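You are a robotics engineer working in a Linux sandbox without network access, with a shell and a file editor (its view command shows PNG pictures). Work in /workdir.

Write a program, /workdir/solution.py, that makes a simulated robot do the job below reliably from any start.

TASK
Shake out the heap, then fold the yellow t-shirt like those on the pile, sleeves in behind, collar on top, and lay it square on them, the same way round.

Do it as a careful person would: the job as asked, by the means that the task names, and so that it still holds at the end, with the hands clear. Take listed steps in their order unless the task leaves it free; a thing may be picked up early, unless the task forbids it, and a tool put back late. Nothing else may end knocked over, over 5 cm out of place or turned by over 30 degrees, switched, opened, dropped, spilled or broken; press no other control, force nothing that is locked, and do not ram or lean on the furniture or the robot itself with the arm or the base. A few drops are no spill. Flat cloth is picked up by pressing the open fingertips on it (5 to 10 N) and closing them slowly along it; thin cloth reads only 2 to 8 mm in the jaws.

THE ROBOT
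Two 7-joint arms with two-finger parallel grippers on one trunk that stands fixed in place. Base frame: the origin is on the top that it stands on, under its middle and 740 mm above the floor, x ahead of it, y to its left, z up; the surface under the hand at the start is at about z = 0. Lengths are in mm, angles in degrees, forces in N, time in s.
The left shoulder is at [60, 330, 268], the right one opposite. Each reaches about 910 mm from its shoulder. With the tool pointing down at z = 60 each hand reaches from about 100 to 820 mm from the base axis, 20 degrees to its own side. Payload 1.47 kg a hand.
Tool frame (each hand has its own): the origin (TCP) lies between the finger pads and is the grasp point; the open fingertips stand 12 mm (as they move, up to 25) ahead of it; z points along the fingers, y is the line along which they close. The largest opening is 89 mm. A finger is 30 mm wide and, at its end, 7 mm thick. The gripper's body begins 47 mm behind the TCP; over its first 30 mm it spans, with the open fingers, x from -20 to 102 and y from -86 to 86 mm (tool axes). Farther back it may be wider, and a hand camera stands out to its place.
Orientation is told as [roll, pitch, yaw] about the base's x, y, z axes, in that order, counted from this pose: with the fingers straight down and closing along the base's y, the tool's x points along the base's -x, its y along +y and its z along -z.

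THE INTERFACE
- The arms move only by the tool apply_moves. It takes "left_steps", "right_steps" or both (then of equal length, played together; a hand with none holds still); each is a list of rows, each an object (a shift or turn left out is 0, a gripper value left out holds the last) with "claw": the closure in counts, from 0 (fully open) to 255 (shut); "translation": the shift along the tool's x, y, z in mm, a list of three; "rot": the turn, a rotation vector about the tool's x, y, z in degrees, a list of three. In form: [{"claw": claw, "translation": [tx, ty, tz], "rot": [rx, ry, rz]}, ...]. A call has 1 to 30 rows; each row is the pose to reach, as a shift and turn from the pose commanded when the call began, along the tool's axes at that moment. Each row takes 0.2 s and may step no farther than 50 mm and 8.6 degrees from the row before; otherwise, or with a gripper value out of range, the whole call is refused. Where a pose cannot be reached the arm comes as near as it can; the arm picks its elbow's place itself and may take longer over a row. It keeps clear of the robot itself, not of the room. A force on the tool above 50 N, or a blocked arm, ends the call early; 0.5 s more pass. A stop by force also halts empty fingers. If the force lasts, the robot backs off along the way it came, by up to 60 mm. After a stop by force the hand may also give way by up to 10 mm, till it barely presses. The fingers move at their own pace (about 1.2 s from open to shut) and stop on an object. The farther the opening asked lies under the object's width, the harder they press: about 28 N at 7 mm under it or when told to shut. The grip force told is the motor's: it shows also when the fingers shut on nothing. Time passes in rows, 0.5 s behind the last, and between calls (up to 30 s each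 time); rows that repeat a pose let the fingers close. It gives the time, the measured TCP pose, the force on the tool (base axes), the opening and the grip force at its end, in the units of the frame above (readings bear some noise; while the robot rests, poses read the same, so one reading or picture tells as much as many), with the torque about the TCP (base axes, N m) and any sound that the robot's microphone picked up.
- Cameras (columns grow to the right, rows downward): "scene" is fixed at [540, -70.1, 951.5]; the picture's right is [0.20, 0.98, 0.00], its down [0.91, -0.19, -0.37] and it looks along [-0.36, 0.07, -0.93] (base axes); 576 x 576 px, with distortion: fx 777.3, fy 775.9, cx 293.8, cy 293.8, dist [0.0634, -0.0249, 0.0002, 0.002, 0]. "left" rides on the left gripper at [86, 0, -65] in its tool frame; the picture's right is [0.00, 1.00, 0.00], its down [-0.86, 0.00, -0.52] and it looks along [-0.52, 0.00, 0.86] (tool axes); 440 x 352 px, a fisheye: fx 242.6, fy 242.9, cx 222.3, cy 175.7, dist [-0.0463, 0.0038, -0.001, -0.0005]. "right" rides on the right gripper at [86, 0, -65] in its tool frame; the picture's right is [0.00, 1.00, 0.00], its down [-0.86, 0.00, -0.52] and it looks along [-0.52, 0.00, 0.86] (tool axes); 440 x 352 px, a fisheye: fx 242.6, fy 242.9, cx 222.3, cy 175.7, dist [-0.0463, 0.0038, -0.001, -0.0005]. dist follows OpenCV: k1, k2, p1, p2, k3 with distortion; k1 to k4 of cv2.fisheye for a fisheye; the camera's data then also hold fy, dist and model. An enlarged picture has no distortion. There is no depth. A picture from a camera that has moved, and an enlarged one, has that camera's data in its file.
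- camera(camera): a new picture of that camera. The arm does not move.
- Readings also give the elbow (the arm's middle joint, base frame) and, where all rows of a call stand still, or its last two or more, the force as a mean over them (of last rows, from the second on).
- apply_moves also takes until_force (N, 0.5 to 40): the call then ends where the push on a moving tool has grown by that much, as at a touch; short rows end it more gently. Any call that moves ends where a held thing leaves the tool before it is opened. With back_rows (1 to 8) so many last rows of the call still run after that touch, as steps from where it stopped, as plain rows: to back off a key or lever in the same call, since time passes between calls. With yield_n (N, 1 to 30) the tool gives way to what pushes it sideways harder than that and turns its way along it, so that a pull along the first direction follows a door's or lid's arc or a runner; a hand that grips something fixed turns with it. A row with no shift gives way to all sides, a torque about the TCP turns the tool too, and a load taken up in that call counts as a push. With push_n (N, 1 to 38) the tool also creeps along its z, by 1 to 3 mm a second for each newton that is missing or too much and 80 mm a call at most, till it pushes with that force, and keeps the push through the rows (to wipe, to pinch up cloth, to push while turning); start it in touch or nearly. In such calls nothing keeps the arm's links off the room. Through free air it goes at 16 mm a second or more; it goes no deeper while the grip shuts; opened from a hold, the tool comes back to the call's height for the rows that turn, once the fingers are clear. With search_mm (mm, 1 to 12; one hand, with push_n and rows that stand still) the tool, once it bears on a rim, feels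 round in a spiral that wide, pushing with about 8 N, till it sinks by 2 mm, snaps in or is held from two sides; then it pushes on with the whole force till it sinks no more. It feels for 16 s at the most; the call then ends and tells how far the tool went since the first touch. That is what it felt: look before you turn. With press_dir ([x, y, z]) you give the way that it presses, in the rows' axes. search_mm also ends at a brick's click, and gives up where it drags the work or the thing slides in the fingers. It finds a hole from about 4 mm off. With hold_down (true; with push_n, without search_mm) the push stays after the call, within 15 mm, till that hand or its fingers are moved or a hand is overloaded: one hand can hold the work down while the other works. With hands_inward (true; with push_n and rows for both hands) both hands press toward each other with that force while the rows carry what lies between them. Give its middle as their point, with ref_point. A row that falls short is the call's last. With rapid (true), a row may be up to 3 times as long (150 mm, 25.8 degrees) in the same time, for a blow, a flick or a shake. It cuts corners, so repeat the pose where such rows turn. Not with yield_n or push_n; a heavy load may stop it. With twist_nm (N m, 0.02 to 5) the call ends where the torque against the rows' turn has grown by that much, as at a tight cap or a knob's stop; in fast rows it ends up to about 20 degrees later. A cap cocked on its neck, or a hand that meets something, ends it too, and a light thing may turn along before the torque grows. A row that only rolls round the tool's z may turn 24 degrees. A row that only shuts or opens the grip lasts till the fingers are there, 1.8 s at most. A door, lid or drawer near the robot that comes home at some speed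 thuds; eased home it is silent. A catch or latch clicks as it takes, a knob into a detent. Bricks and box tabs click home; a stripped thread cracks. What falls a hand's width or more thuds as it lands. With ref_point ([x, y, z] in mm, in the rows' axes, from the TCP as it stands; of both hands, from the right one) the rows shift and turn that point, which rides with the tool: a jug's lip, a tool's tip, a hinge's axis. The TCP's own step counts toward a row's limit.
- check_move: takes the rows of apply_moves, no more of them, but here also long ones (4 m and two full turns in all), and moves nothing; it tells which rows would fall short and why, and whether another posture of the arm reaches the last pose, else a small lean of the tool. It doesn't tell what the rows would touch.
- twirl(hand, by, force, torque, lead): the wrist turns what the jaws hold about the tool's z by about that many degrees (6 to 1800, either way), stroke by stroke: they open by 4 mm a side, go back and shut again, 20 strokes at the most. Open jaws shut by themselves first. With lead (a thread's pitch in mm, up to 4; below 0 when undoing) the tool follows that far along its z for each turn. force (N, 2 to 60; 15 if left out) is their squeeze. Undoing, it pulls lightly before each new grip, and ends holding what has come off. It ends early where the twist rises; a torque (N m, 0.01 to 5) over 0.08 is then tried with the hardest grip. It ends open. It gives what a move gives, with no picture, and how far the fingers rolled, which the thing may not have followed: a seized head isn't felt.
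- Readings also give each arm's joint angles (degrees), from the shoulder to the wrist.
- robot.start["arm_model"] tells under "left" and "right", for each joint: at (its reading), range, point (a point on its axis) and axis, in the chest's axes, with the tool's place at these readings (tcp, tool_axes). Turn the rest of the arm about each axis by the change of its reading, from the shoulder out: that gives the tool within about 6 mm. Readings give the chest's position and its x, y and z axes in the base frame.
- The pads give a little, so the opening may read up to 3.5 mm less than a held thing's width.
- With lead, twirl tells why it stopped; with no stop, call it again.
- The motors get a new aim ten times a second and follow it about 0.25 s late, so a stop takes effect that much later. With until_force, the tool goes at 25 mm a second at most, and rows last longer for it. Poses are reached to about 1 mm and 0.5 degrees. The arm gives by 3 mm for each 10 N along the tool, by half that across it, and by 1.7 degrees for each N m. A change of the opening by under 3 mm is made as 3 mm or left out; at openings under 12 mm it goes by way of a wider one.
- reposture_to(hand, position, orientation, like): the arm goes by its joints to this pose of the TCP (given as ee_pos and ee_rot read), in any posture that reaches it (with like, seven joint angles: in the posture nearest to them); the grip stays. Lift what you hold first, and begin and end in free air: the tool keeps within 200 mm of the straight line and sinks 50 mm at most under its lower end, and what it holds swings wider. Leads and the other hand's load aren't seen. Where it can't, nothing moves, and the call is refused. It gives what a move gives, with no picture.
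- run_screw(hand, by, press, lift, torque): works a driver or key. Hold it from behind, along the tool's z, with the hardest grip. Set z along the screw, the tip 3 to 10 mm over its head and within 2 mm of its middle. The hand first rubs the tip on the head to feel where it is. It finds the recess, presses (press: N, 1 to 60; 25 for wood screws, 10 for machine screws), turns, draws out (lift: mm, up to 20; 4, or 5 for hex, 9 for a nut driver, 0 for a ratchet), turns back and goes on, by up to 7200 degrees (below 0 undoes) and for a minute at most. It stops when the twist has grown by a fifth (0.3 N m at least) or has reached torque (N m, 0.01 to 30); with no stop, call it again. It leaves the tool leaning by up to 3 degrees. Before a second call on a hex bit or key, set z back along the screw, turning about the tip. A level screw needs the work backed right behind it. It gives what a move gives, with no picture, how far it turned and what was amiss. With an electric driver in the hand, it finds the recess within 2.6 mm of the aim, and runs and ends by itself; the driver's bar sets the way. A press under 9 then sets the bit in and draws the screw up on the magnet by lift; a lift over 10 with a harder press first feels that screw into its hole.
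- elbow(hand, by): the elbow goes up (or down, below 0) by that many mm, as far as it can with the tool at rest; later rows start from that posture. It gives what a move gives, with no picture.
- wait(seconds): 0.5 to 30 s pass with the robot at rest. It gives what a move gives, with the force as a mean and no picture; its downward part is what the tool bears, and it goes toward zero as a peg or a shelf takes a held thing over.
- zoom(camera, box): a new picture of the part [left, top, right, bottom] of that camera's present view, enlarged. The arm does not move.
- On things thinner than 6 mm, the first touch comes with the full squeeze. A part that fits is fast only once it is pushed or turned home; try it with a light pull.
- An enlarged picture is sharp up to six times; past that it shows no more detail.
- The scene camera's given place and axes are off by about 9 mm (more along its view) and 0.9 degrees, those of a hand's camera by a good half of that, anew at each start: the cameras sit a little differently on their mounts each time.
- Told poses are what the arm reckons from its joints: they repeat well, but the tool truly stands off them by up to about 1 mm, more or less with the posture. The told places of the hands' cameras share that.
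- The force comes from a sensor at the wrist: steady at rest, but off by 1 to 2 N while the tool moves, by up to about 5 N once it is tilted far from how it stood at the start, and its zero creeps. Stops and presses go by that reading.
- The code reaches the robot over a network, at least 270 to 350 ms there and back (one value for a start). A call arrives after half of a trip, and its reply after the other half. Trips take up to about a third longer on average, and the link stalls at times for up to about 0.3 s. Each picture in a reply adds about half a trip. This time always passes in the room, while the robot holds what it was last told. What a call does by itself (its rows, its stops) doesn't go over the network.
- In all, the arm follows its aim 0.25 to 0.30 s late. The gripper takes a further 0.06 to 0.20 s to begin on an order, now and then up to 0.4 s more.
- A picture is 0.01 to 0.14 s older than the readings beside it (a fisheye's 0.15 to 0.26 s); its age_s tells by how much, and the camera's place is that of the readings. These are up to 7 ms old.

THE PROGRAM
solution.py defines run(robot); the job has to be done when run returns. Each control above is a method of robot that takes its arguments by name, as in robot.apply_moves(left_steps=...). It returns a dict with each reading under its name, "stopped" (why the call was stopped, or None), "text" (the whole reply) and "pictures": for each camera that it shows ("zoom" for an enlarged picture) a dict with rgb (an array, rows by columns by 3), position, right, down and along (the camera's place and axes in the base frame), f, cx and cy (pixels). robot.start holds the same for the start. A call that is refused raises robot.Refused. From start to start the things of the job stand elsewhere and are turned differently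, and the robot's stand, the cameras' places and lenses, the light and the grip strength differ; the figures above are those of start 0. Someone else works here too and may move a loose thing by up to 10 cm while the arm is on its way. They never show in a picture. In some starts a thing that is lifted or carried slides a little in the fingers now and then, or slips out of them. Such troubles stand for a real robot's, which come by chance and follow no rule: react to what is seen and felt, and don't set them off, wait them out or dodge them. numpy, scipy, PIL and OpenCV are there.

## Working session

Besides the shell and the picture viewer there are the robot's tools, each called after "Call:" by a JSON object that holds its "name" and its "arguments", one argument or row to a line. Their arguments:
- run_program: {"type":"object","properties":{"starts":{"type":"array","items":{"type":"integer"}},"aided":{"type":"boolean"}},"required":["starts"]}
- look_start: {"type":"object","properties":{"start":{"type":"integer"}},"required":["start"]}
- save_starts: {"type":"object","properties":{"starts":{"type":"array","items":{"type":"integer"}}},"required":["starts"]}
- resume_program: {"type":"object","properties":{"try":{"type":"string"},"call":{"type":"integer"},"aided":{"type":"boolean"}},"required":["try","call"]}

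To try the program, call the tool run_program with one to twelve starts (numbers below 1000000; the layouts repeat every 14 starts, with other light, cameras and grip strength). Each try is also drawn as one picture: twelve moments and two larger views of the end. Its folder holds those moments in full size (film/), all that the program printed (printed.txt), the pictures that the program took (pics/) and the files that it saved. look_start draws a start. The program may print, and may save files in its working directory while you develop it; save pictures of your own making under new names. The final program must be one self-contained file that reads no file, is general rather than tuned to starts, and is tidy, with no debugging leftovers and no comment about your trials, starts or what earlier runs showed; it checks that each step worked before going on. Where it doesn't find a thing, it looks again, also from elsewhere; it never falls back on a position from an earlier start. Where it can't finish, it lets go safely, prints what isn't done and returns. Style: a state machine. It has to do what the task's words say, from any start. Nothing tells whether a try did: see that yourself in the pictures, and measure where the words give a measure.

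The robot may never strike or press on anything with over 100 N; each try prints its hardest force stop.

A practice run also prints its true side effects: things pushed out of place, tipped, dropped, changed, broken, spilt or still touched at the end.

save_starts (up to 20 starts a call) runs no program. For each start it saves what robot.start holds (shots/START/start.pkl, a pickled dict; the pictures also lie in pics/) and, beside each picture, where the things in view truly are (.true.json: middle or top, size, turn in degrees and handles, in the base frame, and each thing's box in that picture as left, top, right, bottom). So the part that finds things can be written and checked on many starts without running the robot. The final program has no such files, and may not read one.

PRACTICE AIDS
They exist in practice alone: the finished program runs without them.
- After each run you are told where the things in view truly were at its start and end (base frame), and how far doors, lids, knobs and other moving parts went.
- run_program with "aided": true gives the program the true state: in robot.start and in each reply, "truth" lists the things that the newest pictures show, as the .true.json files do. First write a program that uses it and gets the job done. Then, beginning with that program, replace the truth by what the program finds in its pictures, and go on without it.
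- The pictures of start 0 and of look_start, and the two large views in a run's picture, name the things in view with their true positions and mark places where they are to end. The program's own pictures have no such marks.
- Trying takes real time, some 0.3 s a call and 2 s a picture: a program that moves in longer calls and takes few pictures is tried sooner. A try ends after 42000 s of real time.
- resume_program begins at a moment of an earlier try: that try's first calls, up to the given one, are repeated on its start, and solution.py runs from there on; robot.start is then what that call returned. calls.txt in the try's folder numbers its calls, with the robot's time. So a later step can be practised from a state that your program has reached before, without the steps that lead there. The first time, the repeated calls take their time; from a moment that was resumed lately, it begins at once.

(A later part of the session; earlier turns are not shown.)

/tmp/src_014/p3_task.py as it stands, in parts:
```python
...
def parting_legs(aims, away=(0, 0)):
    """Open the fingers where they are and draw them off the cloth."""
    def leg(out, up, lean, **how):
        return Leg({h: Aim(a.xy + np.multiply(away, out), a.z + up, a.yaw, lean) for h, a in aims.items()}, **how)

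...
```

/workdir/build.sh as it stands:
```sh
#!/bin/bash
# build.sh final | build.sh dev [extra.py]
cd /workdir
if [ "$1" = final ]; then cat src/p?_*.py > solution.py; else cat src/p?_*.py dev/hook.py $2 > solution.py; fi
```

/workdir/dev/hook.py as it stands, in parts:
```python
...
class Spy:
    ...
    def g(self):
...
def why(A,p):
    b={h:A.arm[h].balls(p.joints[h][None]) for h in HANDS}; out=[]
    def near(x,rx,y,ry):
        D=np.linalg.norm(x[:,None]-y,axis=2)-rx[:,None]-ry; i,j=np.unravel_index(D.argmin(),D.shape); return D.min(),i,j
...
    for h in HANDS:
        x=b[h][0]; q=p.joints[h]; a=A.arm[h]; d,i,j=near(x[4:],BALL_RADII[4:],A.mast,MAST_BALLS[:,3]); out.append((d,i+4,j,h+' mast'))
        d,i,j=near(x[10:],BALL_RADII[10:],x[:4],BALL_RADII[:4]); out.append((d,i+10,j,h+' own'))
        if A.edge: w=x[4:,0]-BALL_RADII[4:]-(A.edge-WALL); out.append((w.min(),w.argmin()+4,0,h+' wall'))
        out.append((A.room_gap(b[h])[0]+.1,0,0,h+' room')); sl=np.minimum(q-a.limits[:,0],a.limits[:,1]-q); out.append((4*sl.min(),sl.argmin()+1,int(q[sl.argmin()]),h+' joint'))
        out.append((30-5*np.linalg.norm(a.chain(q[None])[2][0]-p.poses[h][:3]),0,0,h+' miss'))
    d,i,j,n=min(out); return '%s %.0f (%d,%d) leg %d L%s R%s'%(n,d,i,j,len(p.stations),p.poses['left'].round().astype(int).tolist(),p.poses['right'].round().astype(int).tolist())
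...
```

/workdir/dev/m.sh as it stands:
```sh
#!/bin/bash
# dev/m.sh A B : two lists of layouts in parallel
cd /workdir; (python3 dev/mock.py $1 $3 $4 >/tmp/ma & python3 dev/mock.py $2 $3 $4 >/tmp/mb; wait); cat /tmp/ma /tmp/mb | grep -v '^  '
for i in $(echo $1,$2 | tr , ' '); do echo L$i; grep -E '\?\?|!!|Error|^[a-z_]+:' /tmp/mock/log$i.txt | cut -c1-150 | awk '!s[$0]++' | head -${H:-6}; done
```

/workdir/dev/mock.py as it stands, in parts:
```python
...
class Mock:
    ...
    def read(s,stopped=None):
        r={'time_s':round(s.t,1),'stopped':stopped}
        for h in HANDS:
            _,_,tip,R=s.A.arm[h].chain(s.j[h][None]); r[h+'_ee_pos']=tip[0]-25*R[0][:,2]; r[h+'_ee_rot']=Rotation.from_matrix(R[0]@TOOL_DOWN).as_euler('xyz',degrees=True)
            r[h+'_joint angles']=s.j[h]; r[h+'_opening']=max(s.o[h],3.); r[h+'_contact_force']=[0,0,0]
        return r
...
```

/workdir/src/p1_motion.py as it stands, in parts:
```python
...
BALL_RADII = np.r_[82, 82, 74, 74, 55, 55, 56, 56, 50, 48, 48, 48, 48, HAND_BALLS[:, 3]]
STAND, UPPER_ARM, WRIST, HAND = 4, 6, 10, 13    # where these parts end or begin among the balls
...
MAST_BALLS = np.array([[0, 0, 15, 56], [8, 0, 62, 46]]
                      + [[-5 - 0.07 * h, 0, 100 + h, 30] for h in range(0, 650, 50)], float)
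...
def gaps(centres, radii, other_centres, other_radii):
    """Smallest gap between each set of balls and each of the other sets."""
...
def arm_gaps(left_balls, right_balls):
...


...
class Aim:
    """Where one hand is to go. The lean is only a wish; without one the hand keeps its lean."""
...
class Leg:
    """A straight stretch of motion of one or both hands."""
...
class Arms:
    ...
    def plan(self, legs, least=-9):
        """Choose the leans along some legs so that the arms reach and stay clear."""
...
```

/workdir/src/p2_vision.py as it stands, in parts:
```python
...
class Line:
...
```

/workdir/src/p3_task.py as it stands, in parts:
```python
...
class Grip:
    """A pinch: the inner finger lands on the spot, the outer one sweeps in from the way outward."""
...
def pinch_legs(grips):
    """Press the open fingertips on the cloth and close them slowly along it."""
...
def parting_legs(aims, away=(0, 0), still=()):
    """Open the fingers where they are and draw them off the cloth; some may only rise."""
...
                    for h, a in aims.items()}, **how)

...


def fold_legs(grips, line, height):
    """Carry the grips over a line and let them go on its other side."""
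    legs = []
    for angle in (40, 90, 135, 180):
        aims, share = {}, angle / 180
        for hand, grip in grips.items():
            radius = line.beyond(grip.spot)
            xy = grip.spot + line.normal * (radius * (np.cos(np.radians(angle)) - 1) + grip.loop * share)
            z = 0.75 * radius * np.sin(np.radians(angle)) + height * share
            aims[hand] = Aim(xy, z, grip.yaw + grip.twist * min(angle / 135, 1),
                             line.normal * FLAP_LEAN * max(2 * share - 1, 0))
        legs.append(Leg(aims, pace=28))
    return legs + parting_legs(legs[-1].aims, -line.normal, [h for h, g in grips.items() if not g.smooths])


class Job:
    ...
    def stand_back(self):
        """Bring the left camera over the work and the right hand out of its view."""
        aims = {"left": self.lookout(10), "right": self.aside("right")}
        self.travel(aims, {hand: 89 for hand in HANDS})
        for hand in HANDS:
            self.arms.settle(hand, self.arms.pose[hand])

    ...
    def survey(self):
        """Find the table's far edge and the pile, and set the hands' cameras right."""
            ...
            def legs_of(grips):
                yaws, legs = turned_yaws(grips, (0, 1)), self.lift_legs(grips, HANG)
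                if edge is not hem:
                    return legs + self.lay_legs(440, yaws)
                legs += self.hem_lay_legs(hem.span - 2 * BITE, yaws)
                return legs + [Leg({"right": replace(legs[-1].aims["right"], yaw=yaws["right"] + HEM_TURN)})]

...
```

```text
7f cpu 85 sim 217 survey spread shake_out take_edge shake_out take_slee lay_and_f turn_over lay_and_f fold_far_ fold_in_h carry let_go let_go | Not done: the folded shirt is not on the pile.
4f cpu 39 sim 206 survey spread shake_out take_edge shake_out take_slee lay_and_f turn_over lay_and_f fold_far_ fold_in_h let_go take_edge shake_out let_go | Not done: the shirt is not shaken out and folded.
12f cpu 42 sim 200 survey spread shake_out take_edge shake_out take_slee lay_and_f turn_over lay_and_f fold_far_ fold_in_h let_go take_edge shake_out let_go | Not done: the shirt is not shaken out and folded.
0f cpu 42 sim 239 survey spread shake_out take_edge shake_out take_slee lay_and_f turn_over lay_and_f fold_far_ fold_in_h let_go take_edge shake_out let_go | Not done: the shirt is not shaken out and folded.
8f cpu 83 sim 210 survey spread shake_out take_edge shake_out take_slee lay_and_f turn_over lay_and_f fold_far_ fold_in_h carry let_go let_go | Not done: the folded shirt is not on the pile.
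11f cpu 83 sim 208 survey spread shake_out take_edge shake_out take_slee lay_and_f turn_over lay_and_f fold_far_ fold_in_h carry let_go let_go | Not done: the folded shirt is not on the pile.
3f cpu 21 sim 233 survey spread shake_out take_edge shake_out take_slee lay_and_f turn_over lay_and_f fold_far_ fold_in_h carry short 35 inspect | The shirt lies folded on the pile.
10f cpu 18 sim 233 survey spread shake_out take_edge shake_out take_slee lay_and_f turn_over lay_and_f fold_far_ fold_in_h carry short 20 inspect | The shirt lies folded on the pile.
L1f
   ?? best between -0 (20,1) leg 18 L[170, -401, 113, -28, -16, 87] R[162, -557, 113, -8, 8, 87]
   ?? best left joint -25 (7,-181) leg 13 L[299, -183, 283, 32, -8, -93] R[291, -340, 283, -8, 0, 87]
L7f
   ?? best between -8 (16,3) leg 17 L[59, -506, 253, -16, -36, 98] R[81, -661, 253, -8, -24, 98]
   ?? best between 0 (21,2) leg 14 L[215, -324, 283, 26, -18, -82] R[237, -479, 283, -8, 16, 278]
   ?? best between -3 (16,3) leg 17 L[74, -504, 253, -31, -44, 98] R[96, -659, 253, -8, -32, 98]
   ?? best between -14 (21,2) leg 14 L[227, -321, 283, 27, -26, -82] R[248, -476, 283, 0, 16, 98]
   ?? best between -30 (12,2) leg 18 L[101, -500, 113, -30, -35, 98] R[123, -655, 113, 8, 16, 98]
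   ?? best between -1 (21,3) leg 14 L[220, -401, 283, 22, -42, -82] R[242, -556, 283, 0, 0, 278]
L4f
   ?? best right joint -70 (4,24) leg 14 L[189, 274, 50, -13, 15, 0] R[342, 274, 50, -22, -2, 360]
   ?? best right joint -70 (4,24) leg 14 L[189, 274, 50, -13, 15, 180] R[342, 274, 50, -22, -2, 180]
fold_in_half: the cloth is out of reach
L12f
   ?? best right joint -67 (4,25) leg 14 L[187, 268, 50, -12, 16, 0] R[342, 269, 50, -22, -3, 360]
   ?? best right joint -67 (4,25) leg 14 L[187, 268, 50, -12, 16, 180] R[342, 269, 50, -22, -3, 180]
fold_in_half: the cloth is out of reach
L0f
   ?? best between -21 (21,17) leg 0 L[276, -256, 193, -8, -32, 247] R[190, -282, 140, -16, 0, 180]
   ?? best between -26 (20,17) leg 0 L[276, -256, 193, -24, -24, 112] R[190, -282, 140, -16, 0, 180]
   ?? best between 5 (20,13) leg 0 L[256, -206, 275, -8, -32, 135] R[145, -282, 118, -24, 0, 180]
   ?? best right miss 8 (0,0) leg 0 L[256, -206, 275, -24, -24, 225] R[145, -282, 118, -24, 0, 180]
   ?? best between -5 (20,18) leg 0 L[297, -305, 110, -1, -56, 89] R[110, -302, 100, -24, 0, 180]
   ?? best between -22 (21,18) leg 0 L[297, -305, 110, 0, -32, 269] R[110, -302, 100, -24, 0, 180]
L8f
   ?? best between -18 (21,1) leg 0 L[165, -309, 110, -9, -39, 258] R[424, -637, 330, 0, 0, 180]
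   ?? best between -18 (20,1) leg 0 L[165, -309, 110, -9, -39, 78] R[424, -637, 330, 0, 0, 180]
   ?? best between -26 (12,2) leg 18 L[109, -504, 113, -29, -36, 89] R[105, -661, 113, 16, 16, 89]
   ?? best left joint -23 (7,-180) leg 13 L[268, -244, 283, 32, -8, -91] R[265, -401, 283, -4, 1, 89]
   ?? best between -14 (12,2) leg 18 L[124, -504, 113, -29, -36, 89] R[120, -661, 113, 24, 16, 89]
   ?? best between -5 (12,2) leg 18 L[139, -505, 113, -28, -36, 89] R[135, -661, 113, 24, 16, 89]
L11f
   ?? best between -23 (12,2) leg 18 L[119, -504, 113, -29, -36, 94] R[130, -659, 113, 0, 16, 94]
   ?? best between -8 (21,3) leg 14 L[209, -413, 283, 22, -44, -86] R[220, -568, 283, -8, -16, 274]
   ?? best between -11 (12,2) leg 18 L[134, -503, 113, -28, -36, 94] R[145, -658, 113, 32, 8, 94]
   ?? best between -14 (17,3) leg 15 L[170, -501, 283, 14, -52, -86] R[181, -655, 283, -8, -16, 274]
   ?? best left joint -4 (4,40) leg 18 L[149, -502, 113, -27, -36, 94] R[160, -657, 113, 32, 8, 94]
   ?? best left joint -8 (7,-176) leg 13 L[282, -238, 283, 32, -8, -86] R[293, -393, 283, 0, 0, 94]
L3f
   ?? best between 20 (18,16) leg 18 L[194, -254, 109, -24, 0, 89] R[192, -409, 109, -29, 13, 89]
   ?? best left joint 1 (7,-174) leg 13 L[297, -86, 279, 32, -8, -91] R[294, -240, 279, -8, 0, 269]
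L10f
real	4m8.333s
user	7m46.523s
sys	0m3.263s
```

```bash
cd /workdir; python3 - <<'E'
import sys; sys.path.insert(0,'dev'); from ed import sub
sub('p1_motion.py',[
('ARM_PADDING = 12.0      # kept between the two arms on top of any other clearance\n',''),
('MAST_BALLS = np.array(','PADDED_RADII = BALL_RADII + np.isin(np.arange(len(BALL_RADII)), range(UPPER_ARM, HAND)) * 12.0\nMAST_BALLS = np.array('),
('''    return gaps(left_balls, BALL_RADII, right_balls, BALL_RADII) - ARM_PADDING
''','''    """The gaps between postures of the two arms, with room for elbows and wrists to stray."""
    return gaps(left_balls, PADDED_RADII, right_balls, PADDED_RADII)
'''),
])
sub('p3_task.py',[
(('    def leg(out, up, lean, **how):','def fold_legs'),'''    def leg(out, up, leans, **how):
        return Leg({h: Aim(a.xy + np.multiply(away, out * (h not in still)), a.z + up, a.yaw, leans(a))
                    for h, a in aims.items()}, **how)

    return [leg(0, 3, lambda aim: None, jaws={h: 40 for h in aims}, rest=2),
            leg(26, 16, lambda aim: aim.lean, pace=15), leg(28, 95, lambda aim: (0, 0))]


'''),
])
sub('/workdir/dev/hook.py',[("BALL_RADII+ARM_PADDING,b['right'][0],BALL_RADII)","PADDED_RADII,b['right'][0],PADDED_RADII)")])
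E
./build.sh dev; time H=4 N=20 dev/m.sh 7,4,12,1 0,8,11,3; grep -h "drag end" /tmp/mock/log{0,1,3,4,7,8,12}.txt
```

```text
7 cpu 85 sim 229 survey spread shake_out take_edge shake_out take_slee lay_and_f fold_far_ fold_in_h carry let_go take_edge shake_out let_go | Not done: the folded shirt is not on the pile.
4 cpu 33 sim 204 survey spread shake_out take_edge shake_out take_slee lay_and_f fold_far_ fold_in_h carry short 20 inspect | The shirt lies folded on the pile.
12 cpu 33 sim 204 survey spread shake_out take_edge shake_out take_slee lay_and_f fold_far_ fold_in_h carry short 20 inspect | The shirt lies folded on the pile.
1 cpu 32 sim 206 survey spread shake_out take_edge shake_out take_slee lay_and_f fold_far_ fold_in_h carry short 20 inspect | The shirt lies folded on the pile.
0 cpu 40 sim 220 survey spread shake_out take_edge shake_out take_slee lay_and_f fold_far_ fold_in_h let_go take_edge shake_out take_edge shake_out let_go | Not done: the shirt is not shaken out and folded.
8 cpu 69 sim 211 survey spread shake_out take_edge shake_out take_slee lay_and_f fold_far_ fold_in_h carry short 140 inspect | The shirt lies folded on the pile.
11 cpu 62 sim 205 survey spread shake_out take_edge shake_out take_slee lay_and_f fold_far_ fold_in_h carry short 140 inspect | The shirt lies folded on the pile.
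3 cpu 21 sim 204 survey spread shake_out take_edge shake_out take_slee lay_and_f fold_far_ fold_in_h carry short 20 inspect | The shirt lies folded on the pile.
L7
   ?? best between 1 (16,3) leg 17 L[59, -507, 253, -8, -36, 98] R[81, -660, 253, -8, -24, 98]
   ?? best between -7 (21,2) leg 14 L[216, -325, 283, 18, -34, -82] R[237, -478, 283, 0, 8, 98]
   ?? best between -27 (12,2) leg 18 L[86, -503, 113, -31, -35, 98] R[108, -656, 113, 16, 24, 98]
   ?? best between -2 (21,2) leg 14 L[227, -321, 283, 27, -18, -82] R[249, -475, 283, 0, 8, 98]
L4
L12
L1
L0
   ?? best between -14 (20,17) leg 0 L[276, -256, 193, -24, -24, 112] R[190, -282, 140, -16, 0, 180]
   ?? best between -9 (21,17) leg 0 L[276, -256, 193, -8, -32, 247] R[190, -282, 140, -16, 0, 180]
   ?? best between 7 (20,11) leg 0 L[256, -206, 275, -8, -32, 135] R[145, -282, 118, -24, 0, 180]
   ?? best between -29 (21,18) leg 0 L[297, -305, 110, 0, -32, 269] R[145, -282, 118, -24, 0, 180]
L8
   ?? best between -6 (20,1) leg 0 L[165, -309, 110, -9, -39, 78] R[424, -637, 330, 0, 0, 180]
   ?? best between -6 (21,1) leg 0 L[165, -309, 110, -9, -39, 258] R[424, -637, 330, 0, 0, 180]
   ?? best between -33 (12,2) leg 18 L[109, -504, 113, -29, -36, 89] R[105, -661, 113, 16, 16, 89]
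   ?? best left joint -20 (7,-179) leg 13 L[268, -244, 283, 32, -8, -91] R[265, -401, 283, 4, 1, 89]
L11
   ?? best between -28 (12,2) leg 18 L[119, -504, 113, -29, -36, 94] R[130, -659, 113, 32, 8, 94]
   ?? best between -0 (12,2) leg 14 L[183, -500, 283, 23, -44, -86] R[194, -654, 283, 8, 0, 274]
   ?? best between -19 (12,2) leg 18 L[134, -503, 113, -28, -36, 94] R[145, -658, 113, 32, 8, 94]
   ?? best between 2 (12,2) leg 14 L[218, -497, 283, 24, -44, -86] R[228, -652, 283, 0, 8, 274]
L3
   drag end L [90. 15.] R [ 115. -348.] z 143 lead 25
   drag end L [ 98. 181.] R [ 123. -181.] z 45 lead 25
   drag end L [ 97. 201.] R [ 122. -162.] z 45 lead 25
   drag end L [ 98. 211.] R [ 123. -151.] z 45 lead 25
   drag end L [ 90. 181.] R [ 115. -181.] z 85 lead 25
   drag end L [ 90. 181.] R [ 115. -181.] z 85 lead 25
   drag end L [ 97. 205.] R [ 122. -157.] z 45 lead 25
real	3m12.946s
user	6m10.384s
sys	0m2.693s
```

```bash
cd /workdir; python3 - <<'E'
import sys; sys.path.insert(0,'dev'); from ed import sub
sub('p1_motion.py',[
('PADDED_RADII = BALL_RADII + np.isin(np.arange(len(BALL_RADII)), range(UPPER_ARM, HAND)) * 12.0\n',''),
('''    return gaps(left_balls, PADDED_RADII, right_balls, PADDED_RADII)
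''','''    padded = np.r_[BALL_RADII[UPPER_ARM:HAND] + 12, BALL_RADII[HAND:]]
    return np.minimum(gaps(left_balls, BALL_RADII, right_balls, BALL_RADII),
                      gaps(left_balls[:, UPPER_ARM:], padded, right_balls[:, UPPER_ARM:], padded))
'''),
])
sub('/workdir/dev/hook.py',[("    out.append((*near(b['left'][0],PADDED_RADII,b['right'][0],PADDED_RADII),'between'))","    P=np.r_[BALL_RADII[6:13]+12,BALL_RADII[13:]]; d,i,j=near(b['left'][0][6:],P,b['right'][0][6:],P); out.append((d,i+6,j+6,'padded'))\n    out.append((*near(b['left'][0],BALL_RADII,b['right'][0],BALL_RADII),'between'))")])
E
./build.sh dev; grep -A6 "== fold_in_half" /tmp/mock/log0.txt | cut -c1-200;  grep -A28 "== take_sleeve" /tmp/mock/log0.txt | cut -c1-170 | head -32; grep -A8 "== take_sleeve" /tmp/mock/log8.txt | cut -c1-170
```

```text
== fold_in_half
   ?? best right joint -58 (7,189) leg 11 L[269, -5, 134, -8, 4, 0] R[116, -5, 134, 8, 17, 0]
   ?? best right joint -62 (7,190) leg 11 L[269, -5, 134, 0, 4, 180] R[116, -5, 134, 8, 17, 0]
fold_in_half: the cloth is out of reach
== let_go
== assess
   #66 t=166.8 [27] apply l [258, 37, 467] F[0, 0, 0] o88.8 r [641, -118, 356] F[0, 0, 0] o88.8  
== take_sleeve
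   #39 t=101.7 [15] apply l [223, 72, 467] F[0, 0, 0] o88.8 r [338, -60, 167] F[0, 0, 0] o3.0  
      plan worst 30 now 32 elbow err 1 0 lean [ 15.   0. 180.] [-16.   0. 180.]
   #40 pic v05_take_sleeve None
   ?? best between -14 (20,17) leg 0 L[276, -256, 193, -24, -24, 112] R[190, -282, 140, -16, 0, 180]
   ?? best between -9 (21,17) leg 0 L[276, -256, 193, -8, -32, 247] R[190, -282, 140, -16, 0, 180]
   #41 t=103.4 [15] apply l [223, 72, 467] F[0, 0, 0] o88.8 r [309, -90, 145] F[0, 0, 0] o3.0  
      plan worst 30 now 34 elbow err 0 2 lean [ 15.   0. 180.] [-24.   0. 180.]
   #42 t=104.5 [15] apply l [223, 72, 467] F[0, 0, 0] o88.8 r [309, -90, 145] F[0, 0, 0] o3.0  
      plan worst 30 now 34 elbow err 1 0 lean [ 15.   0. 180.] [-24.   0. 180.]
   #43 pic v06_take_sleeve None
   ?? best between 7 (20,11) leg 0 L[256, -206, 275, -8, -32, 135] R[145, -282, 118, -24, 0, 180]
   ?? best between -29 (21,18) leg 0 L[297, -305, 110, 0, -32, 269] R[145, -282, 118, -24, 0, 180]
   #44 t=106.0 [15] apply l [223, 72, 467] F[0, 0, 0] o88.8 r [298, -128, 127] F[0, 0, 0] o3.0  
      plan worst 24 now 22 elbow err 0 3 lean [ 15.   0. 180.] [-24.   0. 180.]
   #45 t=107.1 [15] apply l [223, 72, 467] F[0, 0, 0] o88.8 r [298, -128, 127] F[0, 0, 0] o3.0  
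      plan worst 30 now 22 elbow err 1 0 lean [ 15.   0. 180.] [-24.   0. 180.]
   #46 pic v07_take_sleeve None
   ?? best between 7 (20,18) leg 0 L[297, -305, 110, -1, -56, 89] R[110, -302, 100, -24, 0, 180]
   ?? best between -10 (21,18) leg 0 L[297, -305, 110, 0, -32, 269] R[110, -302, 100, -24, 0, 180]
   #47 t=108.6 [15] apply l [223, 72, 467] F[0, 0, 0] o88.8 r [312, -171, 117] F[0, 0, 0] o3.0  
      plan worst 19 now 18 elbow err 0 3 lean [ 15.   0. 180.] [-24.   0. 180.]
   #48 t=109.7 [15] apply l [223, 72, 467] F[0, 0, 0] o88.8 r [312, -171, 117] F[0, 0, 0] o3.0  
      plan worst 30 now 18 elbow err 1 0 lean [ 15.   0. 180.] [-24.   0. 180.]
   #49 pic v08_take_sleeve None
   #50 t=116.0 [16] apply l [407, -17, 26] F[0, 0, 0] o3.0 r [312, -171, 117] F[0, 0, 0] o3.0  
      plan worst 12 now 18 elbow err 2 0 lean [ -0. -12.  89.] [-24.   0. 180.]
   #51 t=120.7 [17] apply l [248, 240, 490] F[0, 0, 0] o3.0 r [475, 6, 465] F[0, 0, 0] o3.0  
      plan worst 4 now 51 elbow err 1 0 lean [ -3.   8. 179.] [  8.   0. 105.]
== take_sleeve
   #43 t=111.9 [18] apply l [238, 60, 467] F[0, 0, 0] o88.8 r [190, -112, 165] F[0, 0, 0] o3.0  
      plan worst 30 now 89 elbow err 1 0 lean [ 15.   0. 180.] [  0.   0. 360.]
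   #44 pic v05_take_sleeve None
   #45 t=118.6 [19] apply l [327, -122, 26] F[0, 0, 0] o3.0 r [190, -112, 165] F[0, 0, 0] o3.0  
      plan worst 5 now 6 elbow err 9 0 lean [  0. -36.  90.] [  0.   0. 360.]
   #46 t=123.3 [19] apply l [394, 165, 490] F[0, 0, 0] o3.0 r [394, -165, 465] F[0, 0, 0] o3.0  
      plan worst 21 now 155 elbow err 1 0 lean [  0.   0. 180.] [  0.   0. 285.]
== lay_and_fold_near_side
```

```bash
cd /workdir; cat > dev/part.py <<'E'
"python3 dev/part.py LAYOUT : mock job after survey, for interactive reach checks"
import sys,io,contextlib
_a=sys.argv; sys.argv=['x']; _n=__name__; __name__='m'; exec(open('/workdir/dev/mock.py').read()); __name__=_n; sys.argv=_a
os.makedirs('/tmp/mock',exist_ok=True); os.chdir('/tmp/mock')
def job(S):
    m=Mock(S); spy=Spy(m); j=spy.job=Job(spy); m.spy=spy
    with contextlib.redirect_stdout(io.StringIO()): j.survey(); j.stand_back()
    return j,m
def options(j,pairings,legs_of,least=-30):
    for grips in pairings:
        for yaws in itertools.product(*[j.arms.yaws(h,g.spot,g.out) for h,g in grips.items()]):
            o={h:replace(g,yaw=y) for (h,g),y in zip(grips.items(),yaws)}; L=pinch_legs(o)+legs_of(o); p=j.arms.plan(L,least)
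            print('  ',[round(y) for y in yaws],'worst %.0f cost %.0f'%(p.worst,p.cost),'ok' if p.safe else why(j.arms,p),len(L))
E
cat > /tmp/t.py <<'E'
exec(open('/workdir/dev/part.py').read())
j,m=job(0); print(j.middle,j.width,j.length)
for xf,inset in((84,26),(92,26),(100,26)):
    print(xf); hem=j.middle-200; line=Line(np.array([0,-1.]),-(hem+232))
    near,far=(Grip(np.array([x,hem+25]),np.array([0,-1.]),z=1) for x in(xf+inset,xf+210-26))
    options(j,[{'left':far,'right':near},{'left':near,'right':far}],lambda g:fold_legs(g,line,34),-2)
E
python3 /tmp/t.py
```

```text
-166.8236404349358 211.11733989828912 236.52311262935942
84
   [0, 180] worst -12 cost 43 right wall 24 (5,0) leg 10 L[268, -145, 172, -24, 0, 0] R[110, -145, 172, -16, -24, 180] 16
   [0, 0] worst -64 cost 200 right joint -64 (7,191) leg 11 L[268, -3, 135, -8, 4, 0] R[110, -3, 135, 8, 17, 0] 16
   [180, 180] worst -28 cost 9 right wall 13 (5,0) leg 0 L[268, -363, 111, -20, 0, 180] R[110, -363, 111, -20, 0, 180] 16
   [180, 0] worst -62 cost 178 right joint -62 (7,190) leg 11 L[268, -3, 135, 0, 4, 180] R[110, -3, 135, 8, 17, 0] 16
   [0, 180] worst -3 cost 7 padded 21 (11,9) leg 0 L[110, -363, 111, 28, 0, 0] R[268, -363, 111, -16, 0, 180] 16
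   [0, 0] worst -4 cost 10 padded 19 (10,9) leg 0 L[110, -363, 111, 32, 0, 0] R[268, -363, 111, -12, 0, 0] 16
   [180, 180] worst -11 cost 7 padded 21 (11,9) leg 0 L[110, -363, 111, 28, 0, 180] R[268, -363, 111, -16, 0, 180] 16
   [180, 0] worst -3 cost 9 padded 21 (10,6) leg 0 L[110, -363, 111, 32, 0, 180] R[268, -363, 111, -16, 0, 0] 16
92
   [180, 180] worst -26 cost 7 between 13 (22,18) leg 0 L[276, -363, 111, -20, 0, 180] R[118, -363, 111, -20, 0, 180] 16
   [180, 0] worst -65 cost 184 right joint -65 (7,191) leg 11 L[276, -3, 135, 0, 4, 180] R[118, -3, 135, 8, 17, 0] 16
   [0, 180] worst -12 cost 41 between 24 (18,18) leg 10 L[276, -145, 172, -24, 0, 0] R[118, -145, 172, -16, -24, 180] 16
   [0, 0] worst -60 cost 183 right joint -60 (7,190) leg 11 L[276, -3, 135, -8, 4, 0] R[118, -3, 135, 8, 17, 0] 16
   [0, 180] worst -3 cost 7 padded 19 (11,9) leg 0 L[118, -363, 111, 28, 0, 0] R[276, -363, 111, -16, 0, 180] 16
   [0, 0] worst -5 cost 10 padded 18 (10,9) leg 0 L[118, -363, 111, 32, 0, 0] R[276, -363, 111, -12, 0, 0] 16
   [180, 180] worst -11 cost 7 padded 19 (11,9) leg 0 L[118, -363, 111, 28, 0, 180] R[276, -363, 111, -16, 0, 180] 16
   [180, 0] worst -3 cost 10 padded 17 (10,6) leg 0 L[118, -363, 111, 32, 0, 180] R[276, -363, 111, -16, 0, 0] 16
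100
   [180, 180] worst -25 cost 7 between 13 (22,18) leg 0 L[284, -363, 111, -20, 0, 180] R[126, -363, 111, -20, 0, 180] 16
   [180, 0] worst -65 cost 187 right joint -65 (7,191) leg 11 L[284, -3, 135, -1, 4, 180] R[126, -3, 135, 8, 17, 0] 16
   [0, 180] worst -11 cost 39 right wall 18 (5,0) leg 10 L[284, -145, 172, -24, 8, 0] R[126, -145, 172, -16, -16, 180] 16
   [0, 0] worst -64 cost 192 right joint -64 (7,191) leg 11 L[284, -3, 135, -9, 4, 0] R[126, -3, 135, 8, 17, 0] 16
   [0, 180] worst -4 cost 7 padded 18 (11,9) leg 0 L[126, -363, 111, 28, 0, 0] R[284, -363, 111, -16, 0, 180] 16
   [0, 0] worst -6 cost 10 padded 17 (10,9) leg 0 L[126, -363, 111, 32, 0, 0] R[284, -363, 111, -12, 0, 0] 16
   [180, 180] worst -11 cost 7 padded 17 (11,9) leg 0 L[126, -363, 111, 28, 0, 180] R[284, -363, 111, -16, 0, 180] 16
   [180, 0] worst -3 cost 10 padded 24 (10,9) leg 0 L[126, -363, 111, 36, 0, 180] R[284, -363, 111, -12, 0, 0] 16
```

```bash
cd /workdir && ls && wc -l src/*.py && cat build.sh && ls dev runs
```

```text
__pycache__
build.sh
dev
pics
runs
shots
solution.py
src
start0
   46 src/p0_head.py
  364 src/p1_motion.py
  336 src/p2_vision.py
  641 src/p3_task.py
 1387 total
#!/bin/bash
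# build.sh final | build.sh dev [extra.py]
cd /workdir
if [ "$1" = final ]; then cat src/p?_*.py > solution.py; else cat src/p?_*.py dev/hook.py $2 > solution.py; fi
dev:
after.py
chain.py
cross.py
e1.py
e2.py
e3.py
e4.py
e5.py
e6.py
e7.py
e8.py
ed.py
fitself.py
geo.py
hook.py
kin0.py
lib0.py
lib1.py
lib2.py
m.sh
mock.py
mont.py
necks.py
pairs.py
part.py
probe1.py
probe2.py
sum.py
tv.py
views.py
x11.py
x14.py

runs:
002_start1
003_start4
004_start4
005_start1
006_start10
006_start12
006_start3
006_start4
007_start7
007_start8
008_start10
008_start13
008_start17
008_start18
008_start24
008_start3
008_start31
008_start32
008_start38
008_start4
008_start6
008_start9
009_start0
009_start4
010_start0
010_start1
010_start10
010_start11
010_start12
010_start18
010_start24
010_start3
010_start32
010_start6
010_start7
010_start8
011_start100
011_start101
011_start102
011_start103
011_start104
011_start105
011_start107
011_start108
011_start109
011_start110
011_start111
011_start99
012_start100
013_start101
013_start102
013_start104
013_start108
014_start112
014_start113
014_start114
014_start115
014_start116
014_start118
014_start119
014_start120
014_start122
014_start123
014_start124
014_start125
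```

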